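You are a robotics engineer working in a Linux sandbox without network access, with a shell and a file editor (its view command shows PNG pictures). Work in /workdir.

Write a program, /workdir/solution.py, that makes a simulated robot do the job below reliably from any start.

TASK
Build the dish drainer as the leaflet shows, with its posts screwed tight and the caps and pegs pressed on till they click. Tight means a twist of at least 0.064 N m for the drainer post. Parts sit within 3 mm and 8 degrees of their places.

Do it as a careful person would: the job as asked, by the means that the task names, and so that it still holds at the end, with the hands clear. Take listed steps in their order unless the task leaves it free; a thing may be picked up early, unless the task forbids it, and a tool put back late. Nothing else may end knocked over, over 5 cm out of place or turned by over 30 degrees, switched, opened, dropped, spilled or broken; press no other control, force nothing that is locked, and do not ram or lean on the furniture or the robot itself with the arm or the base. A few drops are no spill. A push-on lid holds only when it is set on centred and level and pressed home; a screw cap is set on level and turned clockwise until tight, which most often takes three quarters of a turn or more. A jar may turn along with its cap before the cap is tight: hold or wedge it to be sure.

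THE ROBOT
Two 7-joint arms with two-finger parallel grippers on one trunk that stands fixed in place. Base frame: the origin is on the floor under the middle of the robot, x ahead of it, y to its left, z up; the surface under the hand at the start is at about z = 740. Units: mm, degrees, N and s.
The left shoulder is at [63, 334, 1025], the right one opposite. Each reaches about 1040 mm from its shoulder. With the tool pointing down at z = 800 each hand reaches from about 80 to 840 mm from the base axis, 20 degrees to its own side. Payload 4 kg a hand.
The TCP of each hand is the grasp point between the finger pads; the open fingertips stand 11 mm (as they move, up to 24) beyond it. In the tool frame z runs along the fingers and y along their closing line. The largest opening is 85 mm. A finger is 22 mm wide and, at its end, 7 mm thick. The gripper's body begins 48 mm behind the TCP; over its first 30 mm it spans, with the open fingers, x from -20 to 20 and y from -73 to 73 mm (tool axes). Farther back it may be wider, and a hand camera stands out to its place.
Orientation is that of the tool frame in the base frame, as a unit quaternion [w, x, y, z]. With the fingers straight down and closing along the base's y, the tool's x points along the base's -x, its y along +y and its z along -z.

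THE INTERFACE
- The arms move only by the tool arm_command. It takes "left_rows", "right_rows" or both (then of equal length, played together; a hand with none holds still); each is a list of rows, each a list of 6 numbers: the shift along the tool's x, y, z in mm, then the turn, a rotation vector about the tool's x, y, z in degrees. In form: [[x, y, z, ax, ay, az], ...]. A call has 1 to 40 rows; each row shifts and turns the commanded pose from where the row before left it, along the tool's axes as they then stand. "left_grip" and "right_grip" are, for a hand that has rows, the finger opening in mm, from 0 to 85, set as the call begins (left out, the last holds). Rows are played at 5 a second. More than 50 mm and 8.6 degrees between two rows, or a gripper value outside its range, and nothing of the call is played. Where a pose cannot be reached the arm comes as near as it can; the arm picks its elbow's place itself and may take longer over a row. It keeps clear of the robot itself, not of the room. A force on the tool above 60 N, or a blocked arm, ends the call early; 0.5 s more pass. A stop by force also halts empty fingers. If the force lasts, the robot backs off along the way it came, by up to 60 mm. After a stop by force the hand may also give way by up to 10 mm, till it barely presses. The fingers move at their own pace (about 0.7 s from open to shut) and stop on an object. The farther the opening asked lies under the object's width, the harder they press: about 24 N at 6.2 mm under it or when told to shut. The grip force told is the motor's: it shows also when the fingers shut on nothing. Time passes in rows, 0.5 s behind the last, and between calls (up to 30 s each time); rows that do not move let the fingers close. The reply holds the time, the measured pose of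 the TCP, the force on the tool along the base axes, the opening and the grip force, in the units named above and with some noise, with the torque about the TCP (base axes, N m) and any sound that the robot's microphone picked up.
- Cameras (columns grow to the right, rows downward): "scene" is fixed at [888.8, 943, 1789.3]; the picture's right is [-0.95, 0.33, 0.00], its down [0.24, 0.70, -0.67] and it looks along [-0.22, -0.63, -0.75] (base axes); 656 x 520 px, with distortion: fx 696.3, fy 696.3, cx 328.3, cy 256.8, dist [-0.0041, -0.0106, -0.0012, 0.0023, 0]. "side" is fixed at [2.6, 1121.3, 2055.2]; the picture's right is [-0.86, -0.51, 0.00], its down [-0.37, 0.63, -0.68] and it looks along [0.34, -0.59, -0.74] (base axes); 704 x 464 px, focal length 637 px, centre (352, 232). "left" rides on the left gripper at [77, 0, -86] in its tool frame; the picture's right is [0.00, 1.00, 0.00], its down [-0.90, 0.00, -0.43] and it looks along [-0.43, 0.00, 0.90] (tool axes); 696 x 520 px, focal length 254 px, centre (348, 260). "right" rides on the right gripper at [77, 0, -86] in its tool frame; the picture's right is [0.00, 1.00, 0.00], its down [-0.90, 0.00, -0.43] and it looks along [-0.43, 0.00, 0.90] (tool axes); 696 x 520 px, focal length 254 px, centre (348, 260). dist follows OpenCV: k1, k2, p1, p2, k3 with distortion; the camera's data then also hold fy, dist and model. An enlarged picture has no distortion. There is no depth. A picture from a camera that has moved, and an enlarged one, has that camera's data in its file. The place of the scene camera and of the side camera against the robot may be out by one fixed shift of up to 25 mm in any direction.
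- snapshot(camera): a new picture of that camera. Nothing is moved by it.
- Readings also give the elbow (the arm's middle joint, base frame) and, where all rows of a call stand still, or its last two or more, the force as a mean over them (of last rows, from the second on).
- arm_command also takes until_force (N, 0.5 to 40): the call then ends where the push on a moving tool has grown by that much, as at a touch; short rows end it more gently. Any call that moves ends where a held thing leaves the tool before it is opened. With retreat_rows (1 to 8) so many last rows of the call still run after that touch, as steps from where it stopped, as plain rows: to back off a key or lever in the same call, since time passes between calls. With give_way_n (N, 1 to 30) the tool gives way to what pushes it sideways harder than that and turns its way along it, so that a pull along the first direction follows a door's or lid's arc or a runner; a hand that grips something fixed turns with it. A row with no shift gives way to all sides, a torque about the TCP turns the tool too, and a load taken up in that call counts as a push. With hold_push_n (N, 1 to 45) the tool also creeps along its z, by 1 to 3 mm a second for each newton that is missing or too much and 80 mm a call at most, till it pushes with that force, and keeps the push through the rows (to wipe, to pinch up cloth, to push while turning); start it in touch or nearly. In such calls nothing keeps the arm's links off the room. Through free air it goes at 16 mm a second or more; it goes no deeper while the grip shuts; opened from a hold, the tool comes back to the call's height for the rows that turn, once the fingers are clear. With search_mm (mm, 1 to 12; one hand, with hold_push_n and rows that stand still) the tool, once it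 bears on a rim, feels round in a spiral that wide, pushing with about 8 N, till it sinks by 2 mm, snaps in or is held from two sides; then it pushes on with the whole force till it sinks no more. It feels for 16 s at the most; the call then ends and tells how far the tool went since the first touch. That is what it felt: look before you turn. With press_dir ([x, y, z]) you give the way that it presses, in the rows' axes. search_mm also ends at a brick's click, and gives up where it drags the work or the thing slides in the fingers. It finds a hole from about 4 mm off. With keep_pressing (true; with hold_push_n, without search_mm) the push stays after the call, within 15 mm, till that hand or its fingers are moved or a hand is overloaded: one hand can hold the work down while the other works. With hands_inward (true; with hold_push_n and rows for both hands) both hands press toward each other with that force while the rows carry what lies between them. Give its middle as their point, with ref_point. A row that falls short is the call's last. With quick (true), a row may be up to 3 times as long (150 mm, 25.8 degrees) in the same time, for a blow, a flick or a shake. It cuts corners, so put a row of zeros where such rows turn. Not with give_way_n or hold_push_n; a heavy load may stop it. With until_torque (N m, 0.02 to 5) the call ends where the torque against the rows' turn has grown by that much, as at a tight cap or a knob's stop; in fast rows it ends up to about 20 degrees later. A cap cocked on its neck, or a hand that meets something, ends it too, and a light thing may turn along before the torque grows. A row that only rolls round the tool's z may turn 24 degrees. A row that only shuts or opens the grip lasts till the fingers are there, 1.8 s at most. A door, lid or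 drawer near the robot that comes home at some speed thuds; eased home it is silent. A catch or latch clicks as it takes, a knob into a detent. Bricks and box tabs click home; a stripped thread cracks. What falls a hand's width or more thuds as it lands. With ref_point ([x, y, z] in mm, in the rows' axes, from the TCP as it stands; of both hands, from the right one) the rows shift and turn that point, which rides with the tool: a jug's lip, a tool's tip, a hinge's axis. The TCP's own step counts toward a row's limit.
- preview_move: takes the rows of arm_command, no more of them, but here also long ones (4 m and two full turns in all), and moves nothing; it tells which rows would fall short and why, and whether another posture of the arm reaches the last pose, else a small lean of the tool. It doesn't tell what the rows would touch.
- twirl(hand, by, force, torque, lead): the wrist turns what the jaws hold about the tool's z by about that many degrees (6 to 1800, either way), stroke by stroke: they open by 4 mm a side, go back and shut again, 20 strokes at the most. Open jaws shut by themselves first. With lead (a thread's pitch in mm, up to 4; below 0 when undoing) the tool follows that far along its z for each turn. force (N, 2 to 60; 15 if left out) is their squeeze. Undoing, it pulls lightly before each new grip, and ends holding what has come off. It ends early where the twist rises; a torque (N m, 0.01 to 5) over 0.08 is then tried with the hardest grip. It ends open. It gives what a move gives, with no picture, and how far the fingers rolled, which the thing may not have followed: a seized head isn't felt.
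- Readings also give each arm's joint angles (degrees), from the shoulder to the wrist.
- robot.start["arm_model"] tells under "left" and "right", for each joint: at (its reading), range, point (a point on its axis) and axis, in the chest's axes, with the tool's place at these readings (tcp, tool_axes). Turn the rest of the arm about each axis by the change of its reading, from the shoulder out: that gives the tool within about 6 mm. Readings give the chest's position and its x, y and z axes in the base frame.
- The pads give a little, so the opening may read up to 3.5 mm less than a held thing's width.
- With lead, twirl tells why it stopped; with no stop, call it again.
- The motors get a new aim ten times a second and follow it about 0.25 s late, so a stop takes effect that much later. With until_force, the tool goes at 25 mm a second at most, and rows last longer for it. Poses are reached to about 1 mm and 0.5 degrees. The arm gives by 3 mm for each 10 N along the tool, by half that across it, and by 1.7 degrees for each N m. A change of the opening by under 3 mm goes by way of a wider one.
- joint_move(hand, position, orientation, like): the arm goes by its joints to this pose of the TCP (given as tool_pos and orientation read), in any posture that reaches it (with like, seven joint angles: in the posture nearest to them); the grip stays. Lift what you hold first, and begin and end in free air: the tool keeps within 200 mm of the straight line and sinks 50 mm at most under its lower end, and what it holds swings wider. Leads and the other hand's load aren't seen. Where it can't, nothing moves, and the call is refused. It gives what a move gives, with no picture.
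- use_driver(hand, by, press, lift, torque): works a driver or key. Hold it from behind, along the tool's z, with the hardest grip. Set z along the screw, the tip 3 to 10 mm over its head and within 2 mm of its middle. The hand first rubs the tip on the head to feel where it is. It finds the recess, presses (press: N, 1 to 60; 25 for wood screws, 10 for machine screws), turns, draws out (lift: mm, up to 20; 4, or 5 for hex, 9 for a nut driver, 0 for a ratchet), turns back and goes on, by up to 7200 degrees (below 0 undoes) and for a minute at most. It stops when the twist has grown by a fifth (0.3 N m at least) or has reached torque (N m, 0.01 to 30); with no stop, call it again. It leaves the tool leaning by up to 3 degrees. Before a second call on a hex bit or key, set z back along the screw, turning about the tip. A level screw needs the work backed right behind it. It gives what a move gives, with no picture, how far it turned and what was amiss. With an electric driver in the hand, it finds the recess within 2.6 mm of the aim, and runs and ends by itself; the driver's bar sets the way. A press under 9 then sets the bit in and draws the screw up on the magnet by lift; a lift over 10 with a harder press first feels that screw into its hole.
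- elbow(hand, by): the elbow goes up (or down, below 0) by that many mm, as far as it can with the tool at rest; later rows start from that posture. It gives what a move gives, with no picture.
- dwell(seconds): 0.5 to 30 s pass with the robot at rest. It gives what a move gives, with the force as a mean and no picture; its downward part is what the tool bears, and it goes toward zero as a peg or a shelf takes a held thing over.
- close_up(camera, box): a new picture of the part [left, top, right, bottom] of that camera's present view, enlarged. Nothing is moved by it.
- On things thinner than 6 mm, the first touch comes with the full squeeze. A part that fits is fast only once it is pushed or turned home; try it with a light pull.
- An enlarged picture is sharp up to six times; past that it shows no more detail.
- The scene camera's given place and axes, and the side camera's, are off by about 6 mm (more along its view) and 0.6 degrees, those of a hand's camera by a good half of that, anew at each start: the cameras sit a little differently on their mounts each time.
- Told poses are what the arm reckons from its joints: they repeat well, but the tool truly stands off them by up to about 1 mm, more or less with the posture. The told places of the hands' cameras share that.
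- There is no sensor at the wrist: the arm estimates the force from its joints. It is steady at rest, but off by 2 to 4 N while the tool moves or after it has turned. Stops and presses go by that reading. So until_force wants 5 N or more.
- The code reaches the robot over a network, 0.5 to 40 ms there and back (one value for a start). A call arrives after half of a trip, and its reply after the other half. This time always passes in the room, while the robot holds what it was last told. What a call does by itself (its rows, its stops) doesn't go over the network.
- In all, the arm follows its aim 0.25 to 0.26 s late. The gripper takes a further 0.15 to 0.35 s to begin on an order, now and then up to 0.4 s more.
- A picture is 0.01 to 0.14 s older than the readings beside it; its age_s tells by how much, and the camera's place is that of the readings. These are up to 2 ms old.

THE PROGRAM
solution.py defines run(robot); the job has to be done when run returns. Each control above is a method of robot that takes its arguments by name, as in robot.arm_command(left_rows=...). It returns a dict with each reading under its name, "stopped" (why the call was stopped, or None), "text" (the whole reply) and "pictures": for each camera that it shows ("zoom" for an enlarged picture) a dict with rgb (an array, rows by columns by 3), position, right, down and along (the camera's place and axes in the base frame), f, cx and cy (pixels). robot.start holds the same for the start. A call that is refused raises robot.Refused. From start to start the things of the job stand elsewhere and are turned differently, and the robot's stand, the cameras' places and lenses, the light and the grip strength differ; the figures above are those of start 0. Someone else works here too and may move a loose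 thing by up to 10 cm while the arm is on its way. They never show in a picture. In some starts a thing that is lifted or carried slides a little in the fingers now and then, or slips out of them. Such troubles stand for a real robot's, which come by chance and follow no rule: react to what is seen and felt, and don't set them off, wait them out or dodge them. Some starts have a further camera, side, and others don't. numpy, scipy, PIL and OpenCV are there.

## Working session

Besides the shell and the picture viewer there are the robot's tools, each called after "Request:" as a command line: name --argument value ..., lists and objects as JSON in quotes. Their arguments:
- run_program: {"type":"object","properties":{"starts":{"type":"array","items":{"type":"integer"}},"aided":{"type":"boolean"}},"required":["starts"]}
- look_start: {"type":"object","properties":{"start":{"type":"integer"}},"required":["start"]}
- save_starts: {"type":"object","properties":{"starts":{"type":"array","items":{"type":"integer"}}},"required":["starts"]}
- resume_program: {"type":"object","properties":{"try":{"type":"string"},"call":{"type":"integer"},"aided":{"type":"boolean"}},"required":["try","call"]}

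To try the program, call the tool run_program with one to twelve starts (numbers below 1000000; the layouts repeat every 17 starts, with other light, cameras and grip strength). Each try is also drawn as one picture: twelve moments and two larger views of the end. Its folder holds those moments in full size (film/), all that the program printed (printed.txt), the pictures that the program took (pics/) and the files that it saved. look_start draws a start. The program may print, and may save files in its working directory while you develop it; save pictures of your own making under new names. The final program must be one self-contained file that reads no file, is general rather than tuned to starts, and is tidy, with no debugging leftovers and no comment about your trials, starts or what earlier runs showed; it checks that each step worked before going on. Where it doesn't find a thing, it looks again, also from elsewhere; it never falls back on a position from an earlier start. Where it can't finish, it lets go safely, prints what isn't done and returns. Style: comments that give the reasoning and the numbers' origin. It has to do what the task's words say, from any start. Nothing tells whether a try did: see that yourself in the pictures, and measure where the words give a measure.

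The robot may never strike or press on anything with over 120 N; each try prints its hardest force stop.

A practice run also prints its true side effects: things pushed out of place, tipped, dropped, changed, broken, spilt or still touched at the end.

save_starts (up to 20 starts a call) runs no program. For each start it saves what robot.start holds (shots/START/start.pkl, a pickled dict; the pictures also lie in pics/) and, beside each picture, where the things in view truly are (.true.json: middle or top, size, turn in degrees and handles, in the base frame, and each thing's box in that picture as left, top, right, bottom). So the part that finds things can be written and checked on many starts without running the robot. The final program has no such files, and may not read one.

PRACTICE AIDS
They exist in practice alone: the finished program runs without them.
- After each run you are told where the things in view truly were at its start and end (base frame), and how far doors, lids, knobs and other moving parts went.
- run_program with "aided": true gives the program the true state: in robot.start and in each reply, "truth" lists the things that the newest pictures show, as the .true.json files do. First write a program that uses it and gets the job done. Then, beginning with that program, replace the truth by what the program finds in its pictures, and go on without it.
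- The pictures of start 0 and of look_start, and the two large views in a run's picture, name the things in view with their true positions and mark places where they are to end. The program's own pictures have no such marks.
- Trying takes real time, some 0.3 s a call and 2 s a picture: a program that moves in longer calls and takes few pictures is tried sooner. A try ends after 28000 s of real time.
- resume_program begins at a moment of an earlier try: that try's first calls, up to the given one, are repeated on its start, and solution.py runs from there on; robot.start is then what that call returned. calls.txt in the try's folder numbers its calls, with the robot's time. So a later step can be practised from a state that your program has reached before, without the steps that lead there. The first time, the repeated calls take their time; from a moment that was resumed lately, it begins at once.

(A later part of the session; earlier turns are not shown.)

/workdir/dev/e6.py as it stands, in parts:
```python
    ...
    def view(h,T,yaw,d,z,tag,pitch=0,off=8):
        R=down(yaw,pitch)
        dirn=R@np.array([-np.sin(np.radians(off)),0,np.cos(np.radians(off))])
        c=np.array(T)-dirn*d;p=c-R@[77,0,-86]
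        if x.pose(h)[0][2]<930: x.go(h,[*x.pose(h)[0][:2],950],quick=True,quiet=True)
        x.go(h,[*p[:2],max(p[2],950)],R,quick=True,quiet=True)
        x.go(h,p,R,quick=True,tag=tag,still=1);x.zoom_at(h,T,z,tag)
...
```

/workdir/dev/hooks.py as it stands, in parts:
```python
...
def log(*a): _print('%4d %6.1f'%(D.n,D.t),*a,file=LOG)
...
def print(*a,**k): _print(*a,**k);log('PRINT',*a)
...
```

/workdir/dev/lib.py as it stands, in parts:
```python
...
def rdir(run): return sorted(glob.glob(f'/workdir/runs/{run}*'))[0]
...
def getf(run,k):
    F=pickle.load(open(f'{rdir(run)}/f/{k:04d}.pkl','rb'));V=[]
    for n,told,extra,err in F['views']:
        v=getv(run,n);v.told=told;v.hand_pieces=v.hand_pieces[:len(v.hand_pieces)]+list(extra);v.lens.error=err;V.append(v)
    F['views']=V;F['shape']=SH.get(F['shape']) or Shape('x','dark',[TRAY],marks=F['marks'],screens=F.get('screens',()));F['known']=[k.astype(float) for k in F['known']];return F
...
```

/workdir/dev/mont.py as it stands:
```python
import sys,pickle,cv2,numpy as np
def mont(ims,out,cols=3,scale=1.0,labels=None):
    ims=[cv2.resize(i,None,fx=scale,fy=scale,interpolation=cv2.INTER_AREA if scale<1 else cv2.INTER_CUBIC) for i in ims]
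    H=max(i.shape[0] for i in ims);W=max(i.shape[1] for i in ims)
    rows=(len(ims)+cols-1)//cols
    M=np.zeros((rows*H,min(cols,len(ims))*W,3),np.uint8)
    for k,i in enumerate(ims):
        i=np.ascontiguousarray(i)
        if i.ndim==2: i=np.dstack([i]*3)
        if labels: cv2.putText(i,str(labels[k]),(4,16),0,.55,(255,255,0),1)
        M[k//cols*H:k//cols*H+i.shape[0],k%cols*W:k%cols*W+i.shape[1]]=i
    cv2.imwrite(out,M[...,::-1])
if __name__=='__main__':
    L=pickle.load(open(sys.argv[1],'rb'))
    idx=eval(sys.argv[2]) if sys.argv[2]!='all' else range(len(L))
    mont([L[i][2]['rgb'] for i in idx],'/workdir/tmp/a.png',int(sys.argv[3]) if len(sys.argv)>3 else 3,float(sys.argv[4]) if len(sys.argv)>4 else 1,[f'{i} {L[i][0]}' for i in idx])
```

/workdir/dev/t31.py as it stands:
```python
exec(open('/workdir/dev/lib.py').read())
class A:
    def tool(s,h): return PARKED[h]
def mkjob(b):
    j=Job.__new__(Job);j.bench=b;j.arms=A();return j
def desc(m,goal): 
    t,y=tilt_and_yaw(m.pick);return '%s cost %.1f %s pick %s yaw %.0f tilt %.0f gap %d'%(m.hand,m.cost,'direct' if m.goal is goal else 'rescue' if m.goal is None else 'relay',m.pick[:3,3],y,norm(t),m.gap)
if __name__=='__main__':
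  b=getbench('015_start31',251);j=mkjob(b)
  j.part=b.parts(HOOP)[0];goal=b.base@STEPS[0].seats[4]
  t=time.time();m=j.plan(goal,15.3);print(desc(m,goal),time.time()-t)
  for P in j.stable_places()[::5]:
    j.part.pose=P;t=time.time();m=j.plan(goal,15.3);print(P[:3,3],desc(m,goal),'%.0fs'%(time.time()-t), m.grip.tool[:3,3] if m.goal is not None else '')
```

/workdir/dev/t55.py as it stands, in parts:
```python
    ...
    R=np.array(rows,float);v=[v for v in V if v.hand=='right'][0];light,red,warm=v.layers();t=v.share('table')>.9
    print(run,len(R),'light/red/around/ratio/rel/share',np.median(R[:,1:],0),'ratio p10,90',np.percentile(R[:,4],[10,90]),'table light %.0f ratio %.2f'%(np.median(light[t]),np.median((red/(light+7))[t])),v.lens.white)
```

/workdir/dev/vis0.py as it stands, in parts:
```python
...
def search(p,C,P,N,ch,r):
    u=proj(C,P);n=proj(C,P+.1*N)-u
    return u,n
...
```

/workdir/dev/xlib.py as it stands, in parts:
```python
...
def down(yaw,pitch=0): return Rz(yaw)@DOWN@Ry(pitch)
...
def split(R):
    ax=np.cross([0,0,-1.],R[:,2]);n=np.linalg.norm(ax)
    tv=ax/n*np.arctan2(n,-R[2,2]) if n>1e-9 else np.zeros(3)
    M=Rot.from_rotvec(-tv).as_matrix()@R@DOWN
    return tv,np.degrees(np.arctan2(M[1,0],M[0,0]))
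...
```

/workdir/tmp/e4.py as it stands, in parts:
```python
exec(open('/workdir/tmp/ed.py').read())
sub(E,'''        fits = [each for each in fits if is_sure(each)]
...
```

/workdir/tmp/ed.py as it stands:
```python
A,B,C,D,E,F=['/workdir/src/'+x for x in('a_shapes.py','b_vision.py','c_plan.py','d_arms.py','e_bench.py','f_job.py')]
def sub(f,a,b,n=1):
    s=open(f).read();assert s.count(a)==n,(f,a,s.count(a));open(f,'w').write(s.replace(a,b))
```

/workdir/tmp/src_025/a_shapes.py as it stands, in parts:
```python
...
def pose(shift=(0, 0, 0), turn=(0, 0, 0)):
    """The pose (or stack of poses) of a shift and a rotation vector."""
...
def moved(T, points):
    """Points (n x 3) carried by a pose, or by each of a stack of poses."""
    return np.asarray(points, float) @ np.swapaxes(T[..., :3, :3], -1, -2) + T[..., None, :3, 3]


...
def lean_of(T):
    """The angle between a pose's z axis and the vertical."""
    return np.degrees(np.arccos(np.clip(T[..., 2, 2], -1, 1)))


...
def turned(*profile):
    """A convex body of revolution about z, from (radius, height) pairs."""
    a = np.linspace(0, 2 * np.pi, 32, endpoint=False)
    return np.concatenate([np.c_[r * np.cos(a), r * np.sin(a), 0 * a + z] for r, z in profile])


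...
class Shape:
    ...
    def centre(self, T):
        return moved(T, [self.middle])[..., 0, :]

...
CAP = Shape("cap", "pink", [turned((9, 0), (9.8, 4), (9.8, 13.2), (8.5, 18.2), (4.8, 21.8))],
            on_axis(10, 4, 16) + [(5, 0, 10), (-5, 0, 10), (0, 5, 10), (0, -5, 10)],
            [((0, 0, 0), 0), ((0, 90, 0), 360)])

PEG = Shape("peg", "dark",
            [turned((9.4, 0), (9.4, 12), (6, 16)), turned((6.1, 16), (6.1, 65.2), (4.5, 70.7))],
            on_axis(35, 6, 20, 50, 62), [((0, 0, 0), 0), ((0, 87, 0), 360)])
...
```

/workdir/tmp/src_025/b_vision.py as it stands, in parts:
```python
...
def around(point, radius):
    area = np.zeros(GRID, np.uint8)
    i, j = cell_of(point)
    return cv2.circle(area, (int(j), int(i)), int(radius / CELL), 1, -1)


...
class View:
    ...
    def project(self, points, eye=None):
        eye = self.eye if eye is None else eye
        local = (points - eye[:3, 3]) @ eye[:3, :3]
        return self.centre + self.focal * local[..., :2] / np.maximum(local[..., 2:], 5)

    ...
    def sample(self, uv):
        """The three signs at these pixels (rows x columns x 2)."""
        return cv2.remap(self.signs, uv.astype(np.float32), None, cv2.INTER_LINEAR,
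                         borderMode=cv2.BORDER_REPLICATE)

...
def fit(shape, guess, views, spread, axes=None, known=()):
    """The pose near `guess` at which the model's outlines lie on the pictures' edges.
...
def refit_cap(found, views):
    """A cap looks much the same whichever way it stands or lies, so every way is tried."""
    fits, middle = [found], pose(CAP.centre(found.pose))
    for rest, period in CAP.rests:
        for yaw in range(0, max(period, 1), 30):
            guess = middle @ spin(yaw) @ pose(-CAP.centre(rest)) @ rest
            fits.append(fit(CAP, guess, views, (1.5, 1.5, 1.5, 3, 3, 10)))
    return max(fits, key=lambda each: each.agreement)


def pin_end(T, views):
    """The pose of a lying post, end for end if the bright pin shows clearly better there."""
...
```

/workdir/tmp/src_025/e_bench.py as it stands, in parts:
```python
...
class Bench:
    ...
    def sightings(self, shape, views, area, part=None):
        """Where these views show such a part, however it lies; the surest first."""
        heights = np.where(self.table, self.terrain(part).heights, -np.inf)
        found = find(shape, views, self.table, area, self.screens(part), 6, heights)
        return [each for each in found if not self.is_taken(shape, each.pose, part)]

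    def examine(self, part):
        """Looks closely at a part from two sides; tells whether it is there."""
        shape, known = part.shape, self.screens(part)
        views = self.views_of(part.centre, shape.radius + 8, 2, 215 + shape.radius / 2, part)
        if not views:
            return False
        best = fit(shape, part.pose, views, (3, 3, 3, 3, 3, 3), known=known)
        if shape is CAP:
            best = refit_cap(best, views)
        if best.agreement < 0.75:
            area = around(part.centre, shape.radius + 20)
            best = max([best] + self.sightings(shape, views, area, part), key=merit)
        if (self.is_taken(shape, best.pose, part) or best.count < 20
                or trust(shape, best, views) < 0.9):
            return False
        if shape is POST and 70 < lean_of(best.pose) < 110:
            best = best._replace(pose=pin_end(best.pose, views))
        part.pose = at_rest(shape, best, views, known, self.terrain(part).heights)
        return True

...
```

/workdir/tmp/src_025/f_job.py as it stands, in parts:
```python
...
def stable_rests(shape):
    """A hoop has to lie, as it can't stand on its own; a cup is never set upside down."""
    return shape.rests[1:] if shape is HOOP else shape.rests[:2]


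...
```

View /workdir/tmp/a.png

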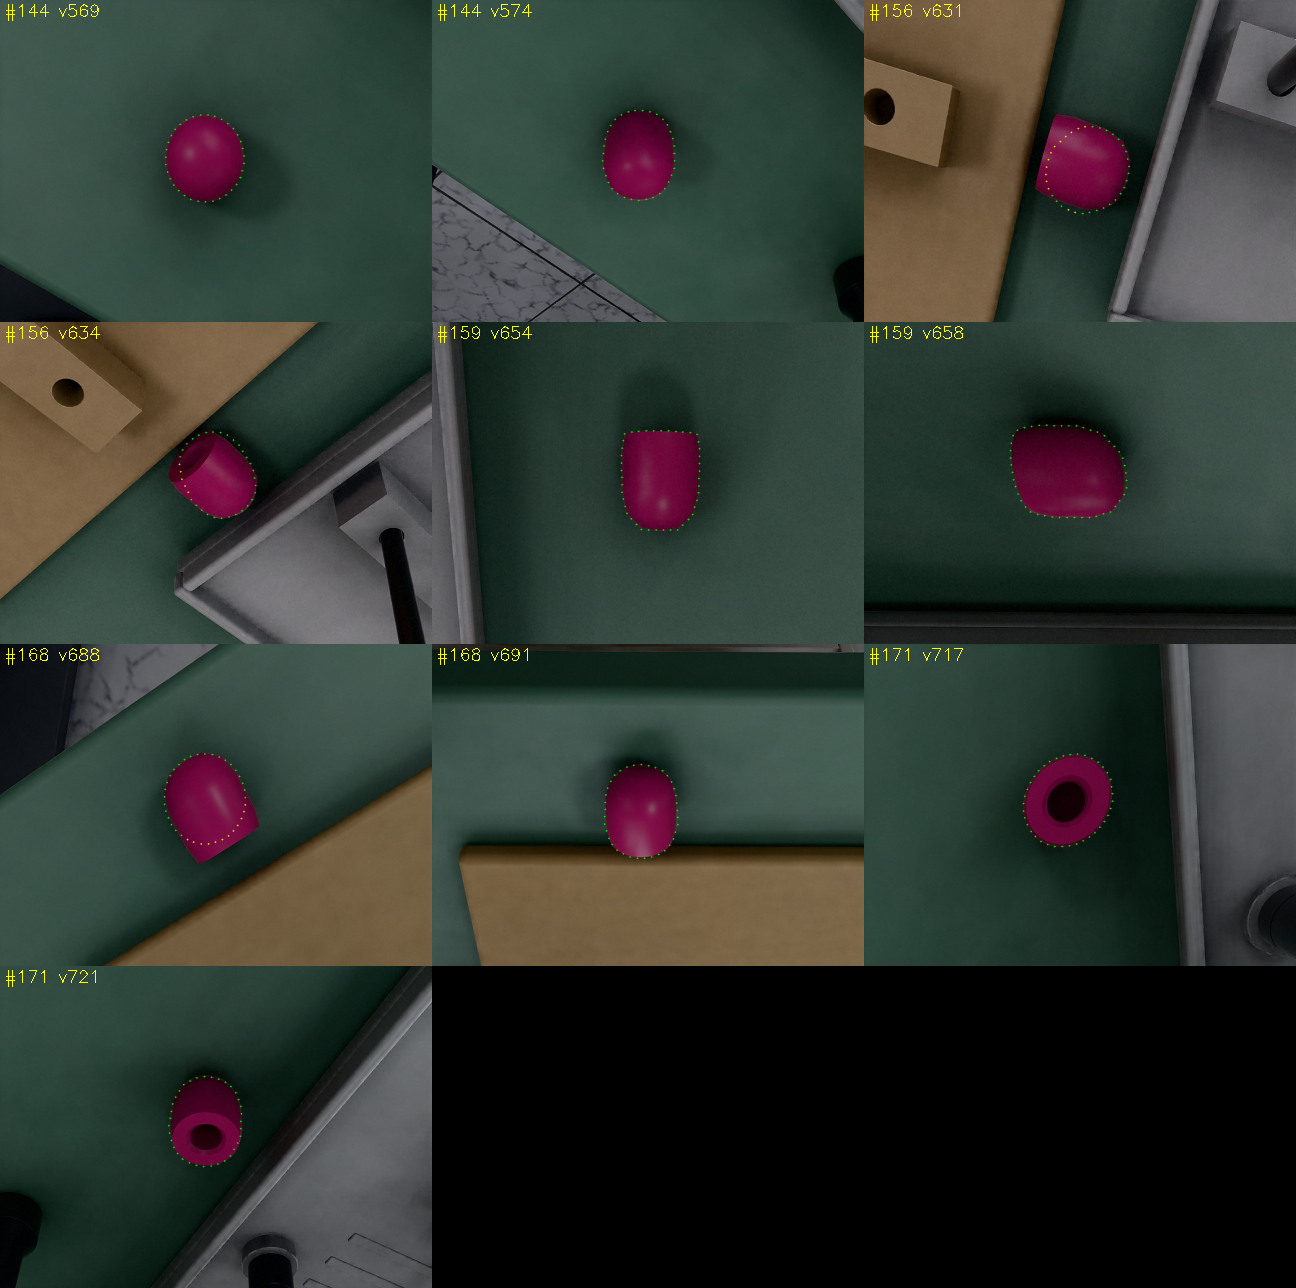

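```bash
cd /workdir; cat dev/t58.py; cat dev/hooks.py | head -150; grep -l "examine  *cap" runs/*/log.txt | wc -l; ls runs/*/f -d | wc -l
```

```text
# re-does Bench.examine on the stored views; prints where the result differs from the log
exec(open('/workdir/dev/lib.py').read());import re
for run in sys.argv[1:]:
    L=open(rdir(run)+'/log.txt').read().split('\n');states=sorted(int(f[-7:-3]) for f in glob.glob(rdir(run)+'/state*'));same=0
    for i,l in enumerate(L):
        m=re.search(r'fit#(\d+) examine',l)
        if not m: continue
        n=int(l[:4]);res=[x for x in L[i:i+5] if '> examine' in x][0]
        if n<states[0]: continue
        F=getf(run,int(m[1]));sh=F['shape'];V=F['views'];b=getbench(run,max(s for s in states if s<=n))
        old=np.array(re.search(r'c\[([^\]]*)\]',res)[1].split(),float)
        ps=b.parts(sh)
        if ps:
            near=min(ps,key=lambda p:norm(p.centre-sh.centre(F['guess'])))
            if norm(near.centre-sh.centre(F['guess']))>25: near=max(ps,key=lambda p:abs(b.terrain(p).clearance(p.pose,sh.vertices))+lean_of(p.pose))
            b.loose.remove(near)
        part=Part(sh,F['guess']);b.loose.append(part);b.views_of=lambda *a:V;b.screens=lambda p:F['known']+[x for x in Bench.screens(b,p) if len(x)==8]
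        ok=b.examine(part)
        if ok!=('True' in res) or ok and norm(part.centre-old)>1.5: print(run,n,m[1],res[23:80],'NOW',ok,part.centre,'lean %.0f'%lean_of(part.pose),flush=True)
        else: same+=1
    print(run,'same',same,flush=True)


# ======== DEV HOOKS
import pickle, os, time, sys, json, traceback, inspect, gzip
np.set_printoptions(precision=1, suppress=True, linewidth=200)
class D: n=0; t=0; pic=0; job=None; fit=0; views=[]; quiet=0; t0=time.time(); takes={}
LOG=open('log.txt','w',buffering=1)
def log(*a): _print('%4d %6.1f'%(D.n,D.t),*a,file=LOG)
_print=print
def print(*a,**k): _print(*a,**k);log('PRINT',*a)
def ps(T): return '%s %s'%(T[:3,3],turn_of(T))
def tl(T):
    t,y=tilt_and_yaw(T);return '%s y%.0f t%s'%(T[:3,3],y,t[:2].round())
class Rob:
    def __init__(s,r): s.r=r;s.start=r.start;s.Refused=r.Refused
    def __getattr__(s,name):
        def f(**k):
            r=getattr(s.r,name)(**k);D.n+=1
            if name not in('snapshot','close_up'):
                D.t=r['t'];h=k.get('hand') or ('left' if 'left_rows' in k else 'right')
                ex=[l for l in r['text'].split('\n') if not l.startswith(('left_','right_','chest','t:')) and 'joints allow' not in l]
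                w,x,y,z=r[h+'_orientation'];T=pose(r[h+'_tool_pos'],Rotation.from_quat([x,y,z,w]).as_rotvec(degrees=True))
                st=[fr.function for fr in inspect.stack(0)[2:9] if fr.function not in('ask','call','play','follow')][:2]
                log(h[0],'/'.join(st),len(k.get(h+'_rows',[])) or name,{a:b for a,b in k.items() if a in('hold_push_n','search_mm',h+'_grip')} or '',tl(T),'F',r[h+'_contact_force'],'w',r[h+'_gripper_width'],r[h+'_finger_force'],'j7 %.0f ey %.0f j1 %.0f'%(r[h+'_joint angles'][6],r[h+'_elbow'][1],r[h+'_joint angles'][0]),'!! '+' | '.join(ex) if ex else '')
            elif 'heard' in r['text']: log('picture !!',r['text'][-80:])
            return r
        return f
_look=Arms.look
def look(s,hand,points=None):
    v=_look(s,hand,points);v.n=D.n;v.hand=hand
    os.makedirs('v',exist_ok=True)
    pickle.dump(v.__dict__|{'lens':v.lens.__dict__,'signs':None},open('v/%04d.pkl'%D.n,'wb'))
    log('look',hand,'f%.0f'%v.focal);return v
Arms.look=look
SH={s.name:s for s in (BASE,HOOP,POST,CAP,PEG,CUP,SHELF,LEAFLET)}
_fit=fit
def fit(shape,guess,views,spread,axes=None,known=()):
    f=_fit(shape,guess,views,spread,axes,known);who=inspect.stack(0)[1].function
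    if who=='<genexpr>': who='slid'
    if who not in('find','find_drainer','refit_cap'):
        D.fit+=1;d=shape.centre(f.pose)-shape.centre(guess);r=turn_of(f.pose@inverse(guess))
        if axes is not None: d,r=d@axes[:3,:3],r@axes[:3,:3]
        log('  fit#%d'%D.fit,who,shape.name,[v.n for v in views],'a%.2f n%d'%(f.agreement,f.count),'c',shape.centre(f.pose),'lean %.1f'%lean_of(f.pose),'d',d,r)
        os.makedirs('f',exist_ok=True)
        pickle.dump(dict(shape=shape.name,marks=shape.marks if shape.name not in SH else None,screens=shape.screens,guess=guess,views=[(v.n,v.told,v.hand_pieces[8:],v.lens.error) for v in views],spread=spread,axes=axes,known=[k.astype(np.float32) for k in known],pose=f.pose),open('f/%04d.pkl'%D.fit,'wb'))
    return f
def fs(shape,f): return 'a%.2f n%d c%s lean %.0f'%(f.agreement,f.count,shape.centre(f.pose),lean_of(f.pose))
_find=find
def find(shape,views,table,area,known,wanted,heights=None):
    t=time.time();fallen=heights is not None;r=_find(shape,views,table,area,known,wanted,heights)
    log('  find',shape.name,fallen,[v.n for v in views][:4],'%.0fs'%(time.time()-t),' | '.join(fs(shape,f) for f in r));return r
find.__name__='find'
def wrap(cls,name,show):
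    old=getattr(cls,name)
    def new(s,*a,**k):
        t=time.time();r=old(s,*a,**k);log('  >',name,show(s,r,*a,**k),'%.0fs'%(time.time()-t) if name=='plan' else '');return r
    setattr(cls,name,new)
wrap(Bench,'examine',lambda s,r,p:'%s %s c%s lean %.0f yaw %.0f'%(r,p.shape.name,p.centre,lean_of(p.pose),yaw_of(p.pose)))
wrap(Bench,'find_drainer',lambda s,r,*a:'%s %s'%(r,r and ps(s.base)))
wrap(Job,'plan_pull',lambda s,m:m and (m[0],tl(m[1]),m[2][:3,3]))
wrap(Job,'plan_push',lambda s,m:m and (m[0],tl(m[1]),m[2][:3,3]))
wrap(Job,'plan',lambda s,m,goal,entry:m and (m.hand,round(m.cost,1),m.goal is goal or ('RESCUE' if m.goal is None else ps(m.goal)),tl(m.pick),ps(inverse(s.part.pose)@m.pick),m.gap))
wrap(Job,'sits',lambda s,r,seat,T,h=4:'%s %s %s'%(inspect.stack(0)[2].function,r,np.array(s.miss(seat,T))))
def state(j):
    b=j.bench
    return dict(n=D.n,table=b.table,ground=b.ground,base=b.base,leaflet=b.leaflet,loose=[(p.shape.name,p.pose) for p in b.loose],fitted=[(s.name,T) for s,T in b.fitted],lenses={h:l.__dict__ for h,l in j.arms.lenses.items()},clicks=j.arms.clicks,seats={k.name:v for k,v in j.seats.items()})
def restore(j,S):
    b=j.bench;b.table,b.ground,b.base,b.leaflet=S['table'],S['ground'],S['base'],S['leaflet'];D.n=S['n']
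    b.loose=[Part(SH[n],T) for n,T in S['loose']];b.fitted=[(SH[n],T) for n,T in S['fitted']];j.clicks=j.arms.clicks=S.get('clicks',0)
    for h in HANDS: j.arms.lenses[h].__dict__.update(S['lenses'][h])
    D.skip=len(b.fitted);j.prepare=lambda:None;j.seats={SH[k]:v for k,v in S['seats'].items()} if 'seats' in S else {t.shape:t.seats for t in STEPS}
D.skip=0
_install=Job.install
class Stop(BaseException): pass
def install(s,step,seat):
    D.number=seat
    if D.skip: D.skip-=1;return
    pickle.dump(state(s),gzip.open('state%04d.gz'%D.n,'wb'))
    log('==== install',step.shape.name,len(s.bench.fitted),'real %.0f'%(time.time()-D.t0))
    if not s.bench.fitted: log('parts',*['\n      %s %s lean %.0f'%(p.shape.name,p.centre,lean_of(p.pose)) for p in s.bench.loose],'\n base',ps(s.bench.base),'leaflet',ps(s.bench.leaflet),[ps(l.error) for l in s.arms.lenses.values()])
    if len(s.bench.fitted)>=CFG.get('stop',99): raise Stop
    if step.shape.name in CFG.get('omit',()): return
    if CFG.get('flip')==len(s.bench.fitted):
        CFG['flip']=None
        for h in HANDS:
            s.bench.move(h,PARKED[h]);n=s.arms.now;J=n[h+'_joint angles'];log('flip from',J)
            s.arms.call('joint_move',hand=h,position=n[h+'_tool_pos'],orientation=n[h+'_orientation'],like=[150,-5,-170,J[3],0,J[5],J[6]]);log('flipped',s.arms.now[h+'_joint angles'])
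    return _install(s,step,seat)
Job.install=install
_take=Job.take
D.pending=D.frac=None;D.dropped=[]
def take(s,move):
    _take(s,move);key=(s.part.shape.name,D.number)
    if list(CFG.get('drop',{}).get(key[0],())).count(D.number)>D.dropped.count(key):
        D.dropped.append(key);g=np.random.default_rng([int(abs(s.tool[0,3]*1000)),CFG.get('seed',0)]);D.frac=g.uniform(*CFG.get('frac',(0.05,1)))
Job.take=take
_travel=Arms.travel
def travel(s,hand,way,terrain,opening=None,load=None):
    if load is not None and D.frac is not None:
        D.pending=int(D.frac*(len(rows_through(flight(hand,way,terrain,round(s.opening(hand)),load),LADEN))+1));D.frac=None
    return _travel(s,hand,way,terrain,opening,load)
Arms.travel=travel
_follow=Arms.follow
def follow(s,hand,poses,pace,opening=None,rest=0):
    j=D.job
    if D.pending is not None and j.bench.busy==hand:
        rows=rows_through(np.array([s.tool(hand),*poses]),pace)
        if len(rows)>D.pending:
            k,D.pending=D.pending,None
            if k: s.play(hand,rows[:k])
            log('DROP',j.part.shape.name,'at',j.part.shape.centre(s.tool(hand)@j.held))
            s.play(hand,rows[k:k+4],j.width+7);s.set_fingers(hand,0)
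            raise Setback('injected drop')
        D.pending-=len(rows)
    return _follow(s,hand,poses,pace,opening,rest)
Arms.follow=follow
_let=Job.let_go
def let_go(s): D.pending=D.frac=None;_let(s)
Job.let_go=let_go
_persist=Job.persist
def persist(s,action):
    def act():
        try: action()
        except (ValueError,cv2.error): print('FAULT',traceback.format_exc()[-700:]);raise
    r=_persist(s,act)
    if not r and CFG.get('goon'): print('GAVE UP, going on');return True
    return r
Job.persist=persist
_init=Job.__init__
def init(s,robot):
    _init(s,Rob(robot));D.job=s
    for k,v in enumerate(CFG.get('variants',())):
        try: os.close(os.open('/workdir/tmp/claim_%s_%d'%(CFG['tag'],k),os.O_CREAT|os.O_EXCL))
        except OSError: continue
        CFG.update(v);break
    log('CFG',{k:v for k,v in CFG.items() if k!='variants'})
    if CFG.get('resume'): restore(s,pickle.load(gzip.open(CFG['resume'])))
Job.__init__=init
_run=run
def run(robot):
    try: _run(robot)
    except Stop: pass
    except Exception: _print(traceback.format_exc()[-900:]);log(traceback.format_exc())
    print('end t %.0f real %.0f calls %d'%(D.t,time.time()-D.t0,D.n))
34
44
```

```bash
cd /workdir; cat tmp/ed.py; cat > /tmp/e1.py <<'EOF'
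exec(open('/workdir/tmp/ed.py').read())
sub(A,'''            [((0, 0, 0), 0), ((0, 90, 0), 360)])

PEG''','''            [((0, 0, 0), 0), ((0, 90, 0), 360), ((180, 0, 0), 0)])

PEG''')
sub(B,'''    """A cap looks much the same whichever way it stands or lies, so every way is tried."""
    fits, middle''','''    """A cap's outline is much the same whichever way it stands or lies, so every way is tried.

    Whether it is upside down is told by its bore, which has under half the rim's brightness."""
    def worth(each):
        if lean_of(each.pose) < 135:
            return each.agreement
        rings = moved(each.pose, turned((2, 0), (7.5, 0))).reshape(2, -1, 3)
        bore, rim = -sum(view.sample(view.project(rings))[..., 0].mean(1) for view in views)
        return each.agreement + (0.3 if bore < 0.65 * rim else -1)

    fits, middle''')
sub(B,'''    return max(fits, key=lambda each: each.agreement)


def pin_end''','''    return max(fits, key=worth)


def pin_end''')
sub(E,'''        if shape is CAP:
            best = refit_cap(best, views)
        if best.agreement < 0.75:
            area = around(part.centre, shape.radius + 20)
            best = max([best] + self.sightings(shape, views, area, part), key=merit)
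''','''        if best.agreement < 0.75:
            area = around(part.centre, shape.radius + 20)
            best = max([best] + self.sightings(shape, views, area, part), key=merit)
        if shape is CAP:
            best = refit_cap(best, views)
''')
sub(F,'''as it can't stand on its own; a cup is never set upside down."""''','''as it can't stand on its own; nothing is ever set upside down."""''')
EOF
python3 /tmp/e1.py
cat > dev/t80.py <<'EOF'
# cap examine fits: bore cue on all stored pictures
exec(open('/workdir/dev/lib.py').read());import re
for run in sys.argv[1:]:
    run=os.path.basename(run)
    if not os.path.exists(rdir(run)+'/log.txt'): continue
    L=open(rdir(run)+'/log.txt').read().split('\n')
    for i,l in enumerate(L):
        m=re.search(r'fit#(\d+) examine cap',l)
        if not m: continue
        try: F=getf(run,int(m[1]))
        except Exception as e: print(run,'skip',repr(e)[:50]);break
        V=F['views'];res=[x for x in L[i:i+9] if '> examine' in x]
        if not res or 'True' not in res[0]: continue
        old=np.array(re.search(r'c\[([^\]]*)\]',res[0])[1].split(),float);lean=re.search(r'lean (\d+)',res[0])[1]
        rest=CAP.rests[2][0];g=pose(old)@pose(-CAP.centre(rest))@rest
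        f=fit(CAP,g,V,(1.5,1.5,1.5,3,3,10))
        rings=moved(f.pose,turned((2,0),(7.5,0))).reshape(2,-1,3)
        per=[-v.sample(v.project(rings))[...,0].mean(1) for v in V];bore,rim=sum(per)
        print(run,m[1],'old',old,'lean',lean,'inv a%.2f'%f.agreement,CAP.centre(f.pose),'lean %.0f'%lean_of(f.pose),'ratio %.2f'%(bore/rim),[round(float(a/b),2) for a,b in per],flush=True)
EOF
time python3 dev/t80.py runs/01[4-9]* runs/02* > tmp/t80.txt; wc -l tmp/t80.txt; sed 's/.*ratio \([0-9.-]*\).*/\1 &/' tmp/t80.txt | sort -n | head -24 | cut -c1-170
```

```text
A,B,C,D,E,F=['/workdir/src/'+x for x in('a_shapes.py','b_vision.py','c_plan.py','d_arms.py','e_bench.py','f_job.py')]
def sub(f,a,b,n=1):
    s=open(f).read();assert s.count(a)==n,(f,a,s.count(a));open(f,'w').write(s.replace(a,b))
211 tmp/t80.txt
0.15 025_start67 264 old [377.8  22.1 755.5] lean 0 inv a0.98 [377.96  22.3  751.13] lean 178 ratio 0.15 [0.14, 0.15]
0.15 025_start67 267 old [377.7  22.1 755.5] lean 0 inv a0.98 [377.94  22.2  751.14] lean 177 ratio 0.15 [0.16, 0.15]
0.15 025_start67 289 old [376.9 101.1 755.2] lean 0 inv a0.94 [377.01 101.31 750.9 ] lean 178 ratio 0.15 [0.15, 0.16]
0.15 025_start67 292 old [377.1 101.3 755.5] lean 0 inv a0.96 [377.08 101.44 751.32] lean 178 ratio 0.15 [0.14, 0.16]
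0.16 025_start67 239 old [378.2 100.2 755.9] lean 0 inv a0.98 [378.21 100.23 751.63] lean 179 ratio 0.16 [0.15, 0.17]
0.16 025_start67 242 old [378.1 100.  755.6] lean 0 inv a0.98 [378.11  99.93 751.27] lean 179 ratio 0.16 [0.15, 0.16]
0.19 025_start67 171 old [400.4 -23.8 755.8] lean 4 inv a0.98 [400.7  -23.89 751.41] lean 176 ratio 0.19 [0.13, 0.25]
0.19 025_start67 174 old [400.8 -24.2 754.9] lean 3 inv a1.00 [400.93 -24.21 750.55] lean 178 ratio 0.19 [0.14, 0.25]
0.19 025_start67 214 old [377.4  -1.2 755.6] lean 0 inv a0.99 [377.51  -1.2  751.23] lean 178 ratio 0.19 [0.14, 0.24]
0.19 025_start67 217 old [377.5  -1.1 755.5] lean 0 inv a1.00 [377.53  -1.16 751.19] lean 179 ratio 0.19 [0.13, 0.25]
0.21 016_start23 277 old [530.8 -17.6 886.8] lean 7 inv a0.85 [530.46 -17.71 883.26] lean 176 ratio 0.21 [0.16, 0.26]
0.23 016_start23 254 old [527.8 -18.8 888. ] lean 0 inv a0.90 [527.67 -18.86 883.73] lean 179 ratio 0.23 [0.21, 0.24]
0.23 016_start23 259 old [529.4 -18.7 887.6] lean 4 inv a0.88 [529.15 -19.11 883.88] lean 177 ratio 0.23 [0.17, 0.29]
0.23 016_start23 272 old [528.9 -20.2 887.8] lean 3 inv a0.94 [528.79 -20.11 883.61] lean 178 ratio 0.23 [0.19, 0.28]
0.24 016_start23 260 old [529.4 -18.7 888.1] lean 3 inv a0.96 [529.28 -18.52 883.62] lean 177 ratio 0.24 [0.2, 0.27]
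0.25 016_start23 271 old [529.2 -20.  887.1] lean 5 inv a0.92 [529.01 -20.4  883.43] lean 178 ratio 0.25 [0.16, 0.34]
0.26 016_start23 265 old [528.1 -20.7 887.2] lean 5 inv a0.85 [527.83 -20.62 883.13] lean 177 ratio 0.26 [0.19, 0.33]
0.27 016_start23 266 old [528.  -20.8 888.4] lean 5 inv a0.93 [528.07 -21.01 884.38] lean 180 ratio 0.27 [0.19, 0.34]
0.31 016_start23 245 old [259.5 130.9 755.3] lean 0 inv a0.98 [259.68 130.79 751.13] lean 178 ratio 0.31 [0.15, 0.47]
0.50 016_start23 253 old [527.9 -18.6 887.6] lean 0 inv a0.90 [528.18 -18.55 883.77] lean 178 ratio 0.50 [0.18, 0.8]
0.88 016_start18 154 old [377.1 -79.6 765.8] lean 0 inv a0.51 [376.39 -78.43 763.29] lean 178 ratio 0.88 [0.78, 1.17]
0.90 025_start52 176 old [411.2 361.2 750.7] lean 0 inv a0.99 [411.15 361.25 745.65] lean 179 ratio 0.90 [1.03, 0.79]
0.91 016_start31 197 old [639.9 210.7 749.8] lean 91 inv a0.44 [641.25 211.03 750.39] lean 174 ratio 0.91 [0.97, 0.86]
0.91 018_start34 169 old [465.1 450.4 758.8] lean 0 inv a0.95 [465.13 450.43 754.2 ] lean 179 ratio 0.91 [1.07, 0.8]
real	0m25.132s
user	0m17.767s
sys	0m1.116s
```

```bash
cd /workdir; cat dev/mc.py; (time python3 dev/t58.py 025_start67 016_start23 025_start61 025_start52 025_start55) 2>&1 | cut -c1-200
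```

```text
# planner Monte Carlo: random fallen poses near the carry path.  mc.py SEED N shape...
exec(open('/workdir/dev/t31.py').read().split("if __name__")[0])
g=np.random.default_rng(int(sys.argv[1]));N=int(sys.argv[2])
RUNS=[r.split('/')[-2] for r in sorted(glob.glob('/workdir/runs/01[4578]*/')) if glob.glob(r+'state*')]
def settle(shape,terrain,xy):
    rest=shape.rests[1][0] if len(shape.rests)>1 else shape.rests[0][0]
    T0=pose((*xy,0))@spin(g.uniform(0,360))@pose(-shape.centre(rest))@rest;pts=shape_points(shape);mid=pose(shape.centre(T0))
    t=np.zeros(2)
    for step in (6,6,6,6,3,3,3,1,1):
        c=t+step*np.array([(0,0),(1,0),(-1,0),(0,1),(0,-1),(1,1),(-1,-1),(1,-1),(-1,1)])
        Ts=mid@pose(turn=np.c_[c,np.zeros(9)])@inverse(mid)@T0
        z=-terrain.clearance(Ts,pts);k=z.argmin();t=c[k]
    return raised(Ts[k],z[k])
FAILS=[]
for i in range(N):
    run=RUNS[g.integers(len(RUNS))];b=getbench(run);j=mkjob(b)
    shape=SH[g.choice(sys.argv[3:])];stop=None
    for step in STEPS:
        stop=g.integers(len(step.seats)) if step.shape is shape else 99
        for k,seat in enumerate(step.seats):
            goal=b.base@seat;ps=b.parts(step.shape)
            if not ps: continue
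            part=min(ps,key=lambda e:norm(e.centre-goal[:3,3]))
            if k==stop: break
            b.loose.remove(part);b.fitted.append((step.shape,seat))
        if step.shape is shape: break
    if part.shape is not shape: continue
    u=g.uniform(0,1);xy=part.centre[:2]*(1-u)+u*goal[:2,3]+g.normal(size=2)*30
    part.pose=settle(shape,b.terrain(part),xy);j.part=part;first=part.pose.copy();out=[];t=time.time()
    try:
        for _ in range(4):
            m=j.plan(goal,step.entry)
            if m is None:
                p=j.plan_push()
                if p is None: out.append('FAIL');break
                out.append('push%s'%p[2][:2,3].round());part.pose=p[2]@part.pose;continue
            out.append('direct%.0f'%m.cost if m.goal is goal else 'rescue%.0f'%m.cost if m.goal is None else 'relay%.0f'%m.cost)
            if m.goal is goal: break
            held=inverse(m.pick)@part.pose;P=None
            for places in ([[m.goal]] if m.goal is not None else [j.free_places(stable_rests(shape),(m.hand,)),j.free_places([(shape.set_down(T,14),360) for T in [r for r,_ in stable_rests(shape)]+[part.pose]],(m.hand,))]):
                P=plan_place(m.hand,m.pick,shape,held,m.grip.width,places,b.terrain(part),0) if places else None
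                if P is not None: break
                out.append('asheld')
            if P is None: out.append('NOPLACE');break
            part.pose=P@held
            if 'asheld'==out[-1]: part.pose=settle(shape,b.terrain(part),part.centre[:2])
        else: out.append('LOOP')
    except Setback: out.append('FAIL')
    if out[-1] in('FAIL','NOPLACE','LOOP'):
        part.pose=first;H=b.terrain().heights;i,jj=cell_of(part.centre);r=110
        im=cv2.applyColorMap(np.uint8(np.clip(np.sqrt(np.maximum(H-TABLE,0))*20,0,255)),cv2.COLORMAP_VIRIDIS);im=cv2.copyMakeBorder(im,r,r,r,r,cv2.BORDER_CONSTANT)[i:i+2*r,jj:jj+2*r][::-1,::-1]
        im=cv2.resize(im,None,fx=2,fy=2,interpolation=cv2.INTER_NEAREST);cv2.circle(im,(2*r,2*r),3,(0,0,255),-1);cv2.putText(im,'%s %s %s'%(run[4:],shape.name,part.centre.round()),(5,20),0,.55,(255,255,255));FAILS.append(im)
        pickle.dump((run,stop,shape.name,first,[(p.shape.name,p.pose) for p in b.loose if p is not part],[(a.name,T) for a,T in b.fitted],goal),open('/workdir/tmp/fail%s_%d.pkl'%(sys.argv[1],len(FAILS)),'wb'))
    print(run[4:],shape.name,stop,shape.centre(first).round(),'base',moved(inverse(b.base),[shape.centre(first)])[0,:2].round(),'lean %.0f'%lean_of(first),' '.join(out),'%.0fs'%(time.time()-t),flush=True)
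if FAILS:
    FAILS+=[FAILS[0]*0]*(-len(FAILS)%3);cv2.imwrite('/workdir/tmp/mc%s.png'%sys.argv[1],np.vstack([np.hstack(FAILS[k:k+3]) for k in range(0,len(FAILS),3)]))
025_start67 721 171  True cap c[400.4 -23.8 755.8] lean 4 yaw -26  NOW True [400.44 -23.78 751.04] lean 180
025_start67 727 174  True cap c[400.8 -24.2 754.9] lean 3 yaw -46  NOW True [400.77 -24.06 750.82] lean 180
025_start67 802 214  True cap c[377.4  -1.2 755.6] lean 0 yaw -46  NOW True [377.37  -1.16 751.02] lean 180
025_start67 808 217  True cap c[377.5  -1.1 755.5] lean 0 yaw -72  NOW True [377.49  -1.07 751.03] lean 180
025_start67 885 239  True cap c[378.2 100.2 755.9] lean 0 yaw -4  NOW True [378.21 100.16 751.1 ] lean 180
025_start67 891 242  True cap c[378.1 100.  755.6] lean 0 yaw -22  NOW True [378.07  99.96 751.02] lean 180
025_start67 968 264  True cap c[377.8  22.1 755.5] lean 0 yaw 18  NOW True [377.84  22.18 751.  ] lean 180
025_start67 974 267  True cap c[377.7  22.1 755.5] lean 0 yaw 10  NOW True [377.74  22.13 751.  ] lean 180
025_start67 1051 289  True cap c[376.9 101.1 755.2] lean 0 yaw 47  NOW True [376.87 101.06 750.89] lean 180
025_start67 1057 292  True cap c[377.1 101.3 755.5] lean 0 yaw 21  NOW True [377.07 101.25 751.01] lean 180
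025_start67 same 15
016_start23 317 97  True hoop c[ 659.3 -398.3  743.7] lean 91 yaw -180  NOW True [ 661.04 -397.88  742.9 ] lean 90
016_start23 421 119  True post c[ 346.1 -117.7  819.8] lean 0 yaw -90  NOW False [ 346.56 -118.44  822.03] lean 0
016_start23 444 122  True post c[592.3 317.4 751.9] lean 96 yaw 14  NOW True [569.91 315.11 755.01] lean 84
016_start23 891 184  True post c[598.2 326.8 751.1] lean 95 yaw 10  NOW True [603.65 326.2  751.1 ] lean 95
016_start23 908 186  True post c[600.8 327.5 751.3] lean 95 yaw 7  NOW True [604.22 327.11 751.27] lean 95
016_start23 1022 203  False shelf c[436.4 -71.8 751.1] lean 0 yaw 88  NOW True [435.89 -71.12 880.11] lean 0
016_start23 1495 242  True cap c[375.6  98.1 767. ] lean 37 yaw 4  NOW True [375.42  99.95 763.08] lean 80
016_start23 1527 245  True cap c[259.5 130.9 755.3] lean 0 yaw 15  NOW True [259.44 130.86 750.88] lean 180
016_start23 1564 253  True cap c[527.9 -18.6 887.6] lean 0 yaw -1  NOW True [527.92 -18.55 883.4 ] lean 180
016_start23 1570 254  True cap c[527.8 -18.8 888. ] lean 0 yaw 13  NOW True [527.76 -18.88 883.41] lean 180
016_start23 1606 259  True cap c[529.4 -18.7 887.6] lean 4 yaw 0  NOW True [529.39 -18.89 883.57] lean 180
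016_start23 1612 260  True cap c[529.4 -18.7 888.1] lean 3 yaw -1  NOW True [529.33 -18.72 883.52] lean 180
016_start23 1646 265  True cap c[528.1 -20.7 887.2] lean 5 yaw -2  NOW True [527.97 -20.82 883.16] lean 180
016_start23 1654 266  True cap c[528.  -20.8 888.4] lean 5 yaw -2  NOW True [528.   -20.73 883.25] lean 180
016_start23 1687 271  True cap c[529.2 -20.  887.1] lean 5 yaw 1  NOW True [529.14 -20.26 883.23] lean 180
016_start23 1695 272  True cap c[528.9 -20.2 887.8] lean 3 yaw -1  NOW True [528.9 -20.2 883.3] lean 180
016_start23 1730 277  True cap c[530.8 -17.6 886.8] lean 7 yaw -1  NOW True [530.52 -18.05 883.5 ] lean 180
016_start23 1778 283  True peg c[489.8 -91.3 907. ] lean 35 yaw -122  NOW False [500.04 -73.55 903.1 ] lean 0
016_start23 1831 307  True peg c[490.8 -91.7 908.3] lean 35 yaw -98  NOW True [495.07 -82.87 901.58] lean 16
016_start23 1920 319  True peg c[494.3 -88.2 910.4] lean 25 yaw -103  NOW True [495.33 -84.99 900.36] lean 19
016_start23 2064 338  True peg c[426.7 -63.3 880.9] lean 92 yaw -135  NOW False [370.96 -70.62 894.9 ] lean 1
016_start23 same 88
025_start61 same 42
025_start52 same 20
025_start55 same 24

real	3m16.264s
user	2m48.334s
sys	0m15.663s
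```

```bash
cd /workdir; grep -n "PRINT\|====" runs/025_start61/log.txt | cut -c1-150; cat runs/025_start61/printed.txt | tail -20
```

```text
112:  75  101.4 ==== install hoop 0 real 304
182: 109  162.8 ==== install hoop 1 real 391
201: 122  177.2 PRINT Setback: the hoop is not in the fingers.
202: 122  177.2 ==== install hoop 1 real 416
266: 166  226.7 ==== install hoop 2 real 527
319: 202  265.1 ==== install hoop 3 real 597
373: 239  304.9 ==== install hoop 4 real 670
396: 256  325.4 PRINT Setback: the left hand stopped in row 11 (left hand): the held thing left the tool; the commanded pose is now the measured one.
397: 256  325.4 ==== install hoop 4 real 701
520: 349  447.2 ==== install post 5 real 889
609: 420  575.1 ==== install post 6 real 1095
693: 487  704.7 ==== install post 7 real 1333
717: 505  727.7 PRINT Setback: the left hand stopped in row 4 (left hand): the held thing left the tool; the commanded pose is now the measured one.
718: 505  727.7 ==== install post 7 real 1367
881: 637  947.3 ==== install post 8 real 1700
985: 708 1054.2 PRINT Setback: the post is not between the fingers.
986: 708 1054.2 ==== install post 8 real 1849
1166: 849 1285.8 ==== install shelf 9 real 2231
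1220: 884 1326.9 ==== install cap 10 real 2302
1260: 914 1366.8 ==== install cap 11 real 2361
1302: 946 1415.7 ==== install cap 12 real 2439
1341: 975 1461.3 ==== install cap 13 real 2509
1363: 990 1490.1 PRINT Setback: the left hand stopped in row 28 (left hand): the held thing left the tool; the commanded pose is now the measured one.
1364: 990 1490.1 ==== install cap 13 real 2541
1440:1048 1576.3 PRINT Setback: the fingers can't get at the cap.
1441:1048 1576.3 ==== install cap 13 real 2679
1464:1060 1593.5 PRINT Setback: the fingers can't get at the cap.
1465:1060 1593.5 ==== install cap 13 real 2705
1488:1072 1611.0 PRINT Setback: the fingers can't get at the cap.
1489:1072 1611.0 ==== install cap 13 real 2733
1512:1084 1630.2 PRINT Setback: the fingers can't get at the cap.
1513:1084 1630.2 ==== install cap 13 real 2761
1536:1096 1646.6 PRINT Setback: the fingers can't get at the cap.
1541:1100 1657.9 PRINT Not done: cap 4, peg 1, peg 2, cup 1, making sure of the clicks.
1542:1100 1657.9 PRINT end t 1658 real 2799 calls 1100
Setback: the hoop is not in the fingers.
Setback: the left hand stopped in row 11 (left hand): the held thing left the tool; the commanded pose is now the measured one.
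Setback: the left hand stopped in row 4 (left hand): the held thing left the tool; the commanded pose is now the measured one.
Setback: the post is not between the fingers.
Setback: the left hand stopped in row 28 (left hand): the held thing left the tool; the commanded pose is now the measured one.
Setback: the fingers can't get at the cap.
Setback: the fingers can't get at the cap.
Setback: the fingers can't get at the cap.
Setback: the fingers can't get at the cap.
Setback: the fingers can't get at the cap.
Not done: cap 4, peg 1, peg 2, cup 1, making sure of the clicks.
end t 1658 real 2799 calls 1100
```

```bash
cd /workdir; python3 dev/lg.py 025_start61 985 1062 | cut -c1-220; cat dev/t31.py | head -20; ls runs/025_start61
```

```text
986  fit#219 take cap [986] a1.00 n41 c [660.1 404.7 750.8] lean 0.0 d [0.1 0.6 -0. ] [0. 0. -0.]
987 l lower/take 7 [649.9 409. 769.2] y155 t[-13. -27.] F [0.7, -2.8, -1.4] w 38.9 0.0
988 l set_fingers/take 1 {'left_grip': 0.0} [649.8 408.9 769.4] y155 t[-12. -27.] F [-0.2, -2.4, -0.2] w 19.2 39.8
989 l take/take 5 [649.4 409.6 793. ] y155 t[-12. -27.] F [0.7, -1.2, -2.8] w 19.2 39.9
990 l travel/travel 28 [700.9 -147.3 944.4] y123 t[-25. -16.] F [1.0, -0.1, -1.7] w 0.0 32.0 !! stop28: the held thing left the tool
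990 PRINT Setback: the left hand stop28: the held thing left the tool.
990 ==== install cap 13 real 2541
991 l set_fingers/let_go 1 {'left_grip': 33.0} [701.2 -147. 944.4] y123 t[-25. -16.] F [-0.4, -0.5, -1.9] w 32.9 0.2
1003  find cap True [996, 1000, 1003] 3s a0.70 n41 c[741.2 -148.2 750. ] lean 91 | a0.44 n26 c[739.4 -141.1 764.8] lean 12
1013  fit#220 examine cap [1009, 1013] a0.92 n86 c [741.2 -148.2 749.6] lean 88.8 d [-0. 0. -0.3] [3. 0.9 -3. ]
1013  fit#221 at_rest cap [1009, 1013] a0.92 n86 c [741.2 -148.2 749.7] lean 90.0 d [-0. -0.1 -0.1] [0. -0. -0.4]
1013  > examine True cap c[741.2 -148.2 749.7] lean 90 yaw -100
1021  fit#222 examine cap [1017, 1021] a0.92 n86 c [741.3 -148.3 750. ] lean 88.6 d [0.1 -0. 0.3] [1.3 -0.7 0.3]
1021  fit#223 at_rest cap [1017, 1021] a0.90 n84 c [741.3 -148.4 749.8] lean 90.0 d [0. -0.2 0. ] [0. -0. -0.5]
1021  > examine True cap c[741.3 -148.4 749.8] lean 90 yaw -92
1021  > sits install False [31.6 -122.6 90. ]
1021  > plan None 3s
1021  > plan_pull ('left', '[712.2 30. 779.9] y94 t[-20. -2.]', array([-88.6, 15.6, 0. ]))
1028 l lower/slide 7 [711.7 30. 779.4] y94 t[-20. -1.] F [0.6, -1.9, 2.3] w 19.6 0.0
1029 l set_fingers/slide 1 {'left_grip': 0.0} [711.5 30.3 780.5] y94 t[-20. -1.] F [1.2, -1.3, 1.7] w 4.1 36.7
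1030 l slide/make_room 19 [627.4 47.8 781. ] y95 t[-20. -2.] F [1.3, 0.4, -1.3] w 5.9 39.1
1031 l set_fingers/slide 1 {'left_grip': 19.0} [623.1 46.2 779.9] y94 t[-20. -2.] F [-1.1, 0.0, -0.8] w 18.9 0.0
1042  > find_drainer True [569.5 -123.7 740.8] [0. -0. -72.3]
1048  fit#224 examine cap [1045, 1048] a0.96 n85 c [741.1 -148.7 749.1] lean 88.3 d [-0.2 -0.3 -0.8] [1.5 -0.7 0.8]
1048  fit#225 at_rest cap [1045, 1048] a0.94 n84 c [741.1 -148.6 749.7] lean 90.0 d [-0. 0.1 -0.1] [0. -0. -0.1]
1048  > examine True cap c[741.1 -148.6 749.7] lean 90 yaw -107
1048  > plan None 2s
1048  > plan_pull None
1048  > plan_push None
1048 PRINT Setback: the fingers can't get at the cap.
1048 ==== install cap 13 real 2679
1054  fit#226 examine cap [1051, 1054] a0.96 n85 c [741.2 -148.5 749.8] lean 88.7 d [0.1 0.1 0. ] [1.3 -0.3 -0.1]
1054  fit#227 at_rest cap [1051, 1054] a0.96 n85 c [741.2 -148.5 749.8] lean 90.0 d [-0. 0. 0.] [0. -0. -0.2]
1054  > examine True cap c[741.2 -148.5 749.8] lean 90 yaw -103
1060  fit#228 examine cap [1057, 1060] a0.95 n85 c [741.2 -148.4 750. ] lean 89.2 d [0. 0.1 0.1] [0.8 -0.2 -0.2]
1060  fit#229 at_rest cap [1057, 1060] a0.95 n85 c [741.2 -148.5 749.8] lean 90.0 d [0. 0. 0.] [0. -0. -0.2]
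1060  > examine True cap c[741.2 -148.5 749.8] lean 90 yaw -99
1060  > sits install False [76.9 -123.1 90. ]
1060  > plan None 2s
1060  > plan_pull None
1060  > plan_push None
1060 PRINT Setback: the fingers can't get at the cap.
1060 ==== install cap 13 real 2705
exec(open('/workdir/dev/lib.py').read())
class A:
    def tool(s,h): return PARKED[h]
def mkjob(b):
    j=Job.__new__(Job);j.bench=b;j.arms=A();return j
def desc(m,goal): 
    t,y=tilt_and_yaw(m.pick);return '%s cost %.1f %s pick %s yaw %.0f tilt %.0f gap %d'%(m.hand,m.cost,'direct' if m.goal is goal else 'rescue' if m.goal is None else 'relay',m.pick[:3,3],y,norm(t),m.gap)
if __name__=='__main__':
  b=getbench('015_start31',251);j=mkjob(b)
  j.part=b.parts(HOOP)[0];goal=b.base@STEPS[0].seats[4]
  t=time.time();m=j.plan(goal,15.3);print(desc(m,goal),time.time()-t)
  for P in j.stable_places()[::5]:
    j.part.pose=P;t=time.time();m=j.plan(goal,15.3);print(P[:3,3],desc(m,goal),'%.0fs'%(time.time()-t), m.grip.tool[:3,3] if m.goal is not None else '')
calls.txt
f
film
film.png
log.txt
pics
printed.txt
solution.py
state0075.gz
state0109.gz
state0122.gz
state0166.gz
state0202.gz
state0239.gz
state0256.gz
state0349.gz
state0420.gz
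state0487.gz
state0505.gz
state0637.gz
state0708.gz
state0849.gz
state0884.gz
state0914.gz
state0946.gz
state0975.gz
state0990.gz
state1048.gz
state1060.gz
state1072.gz
state1084.gz
v
```

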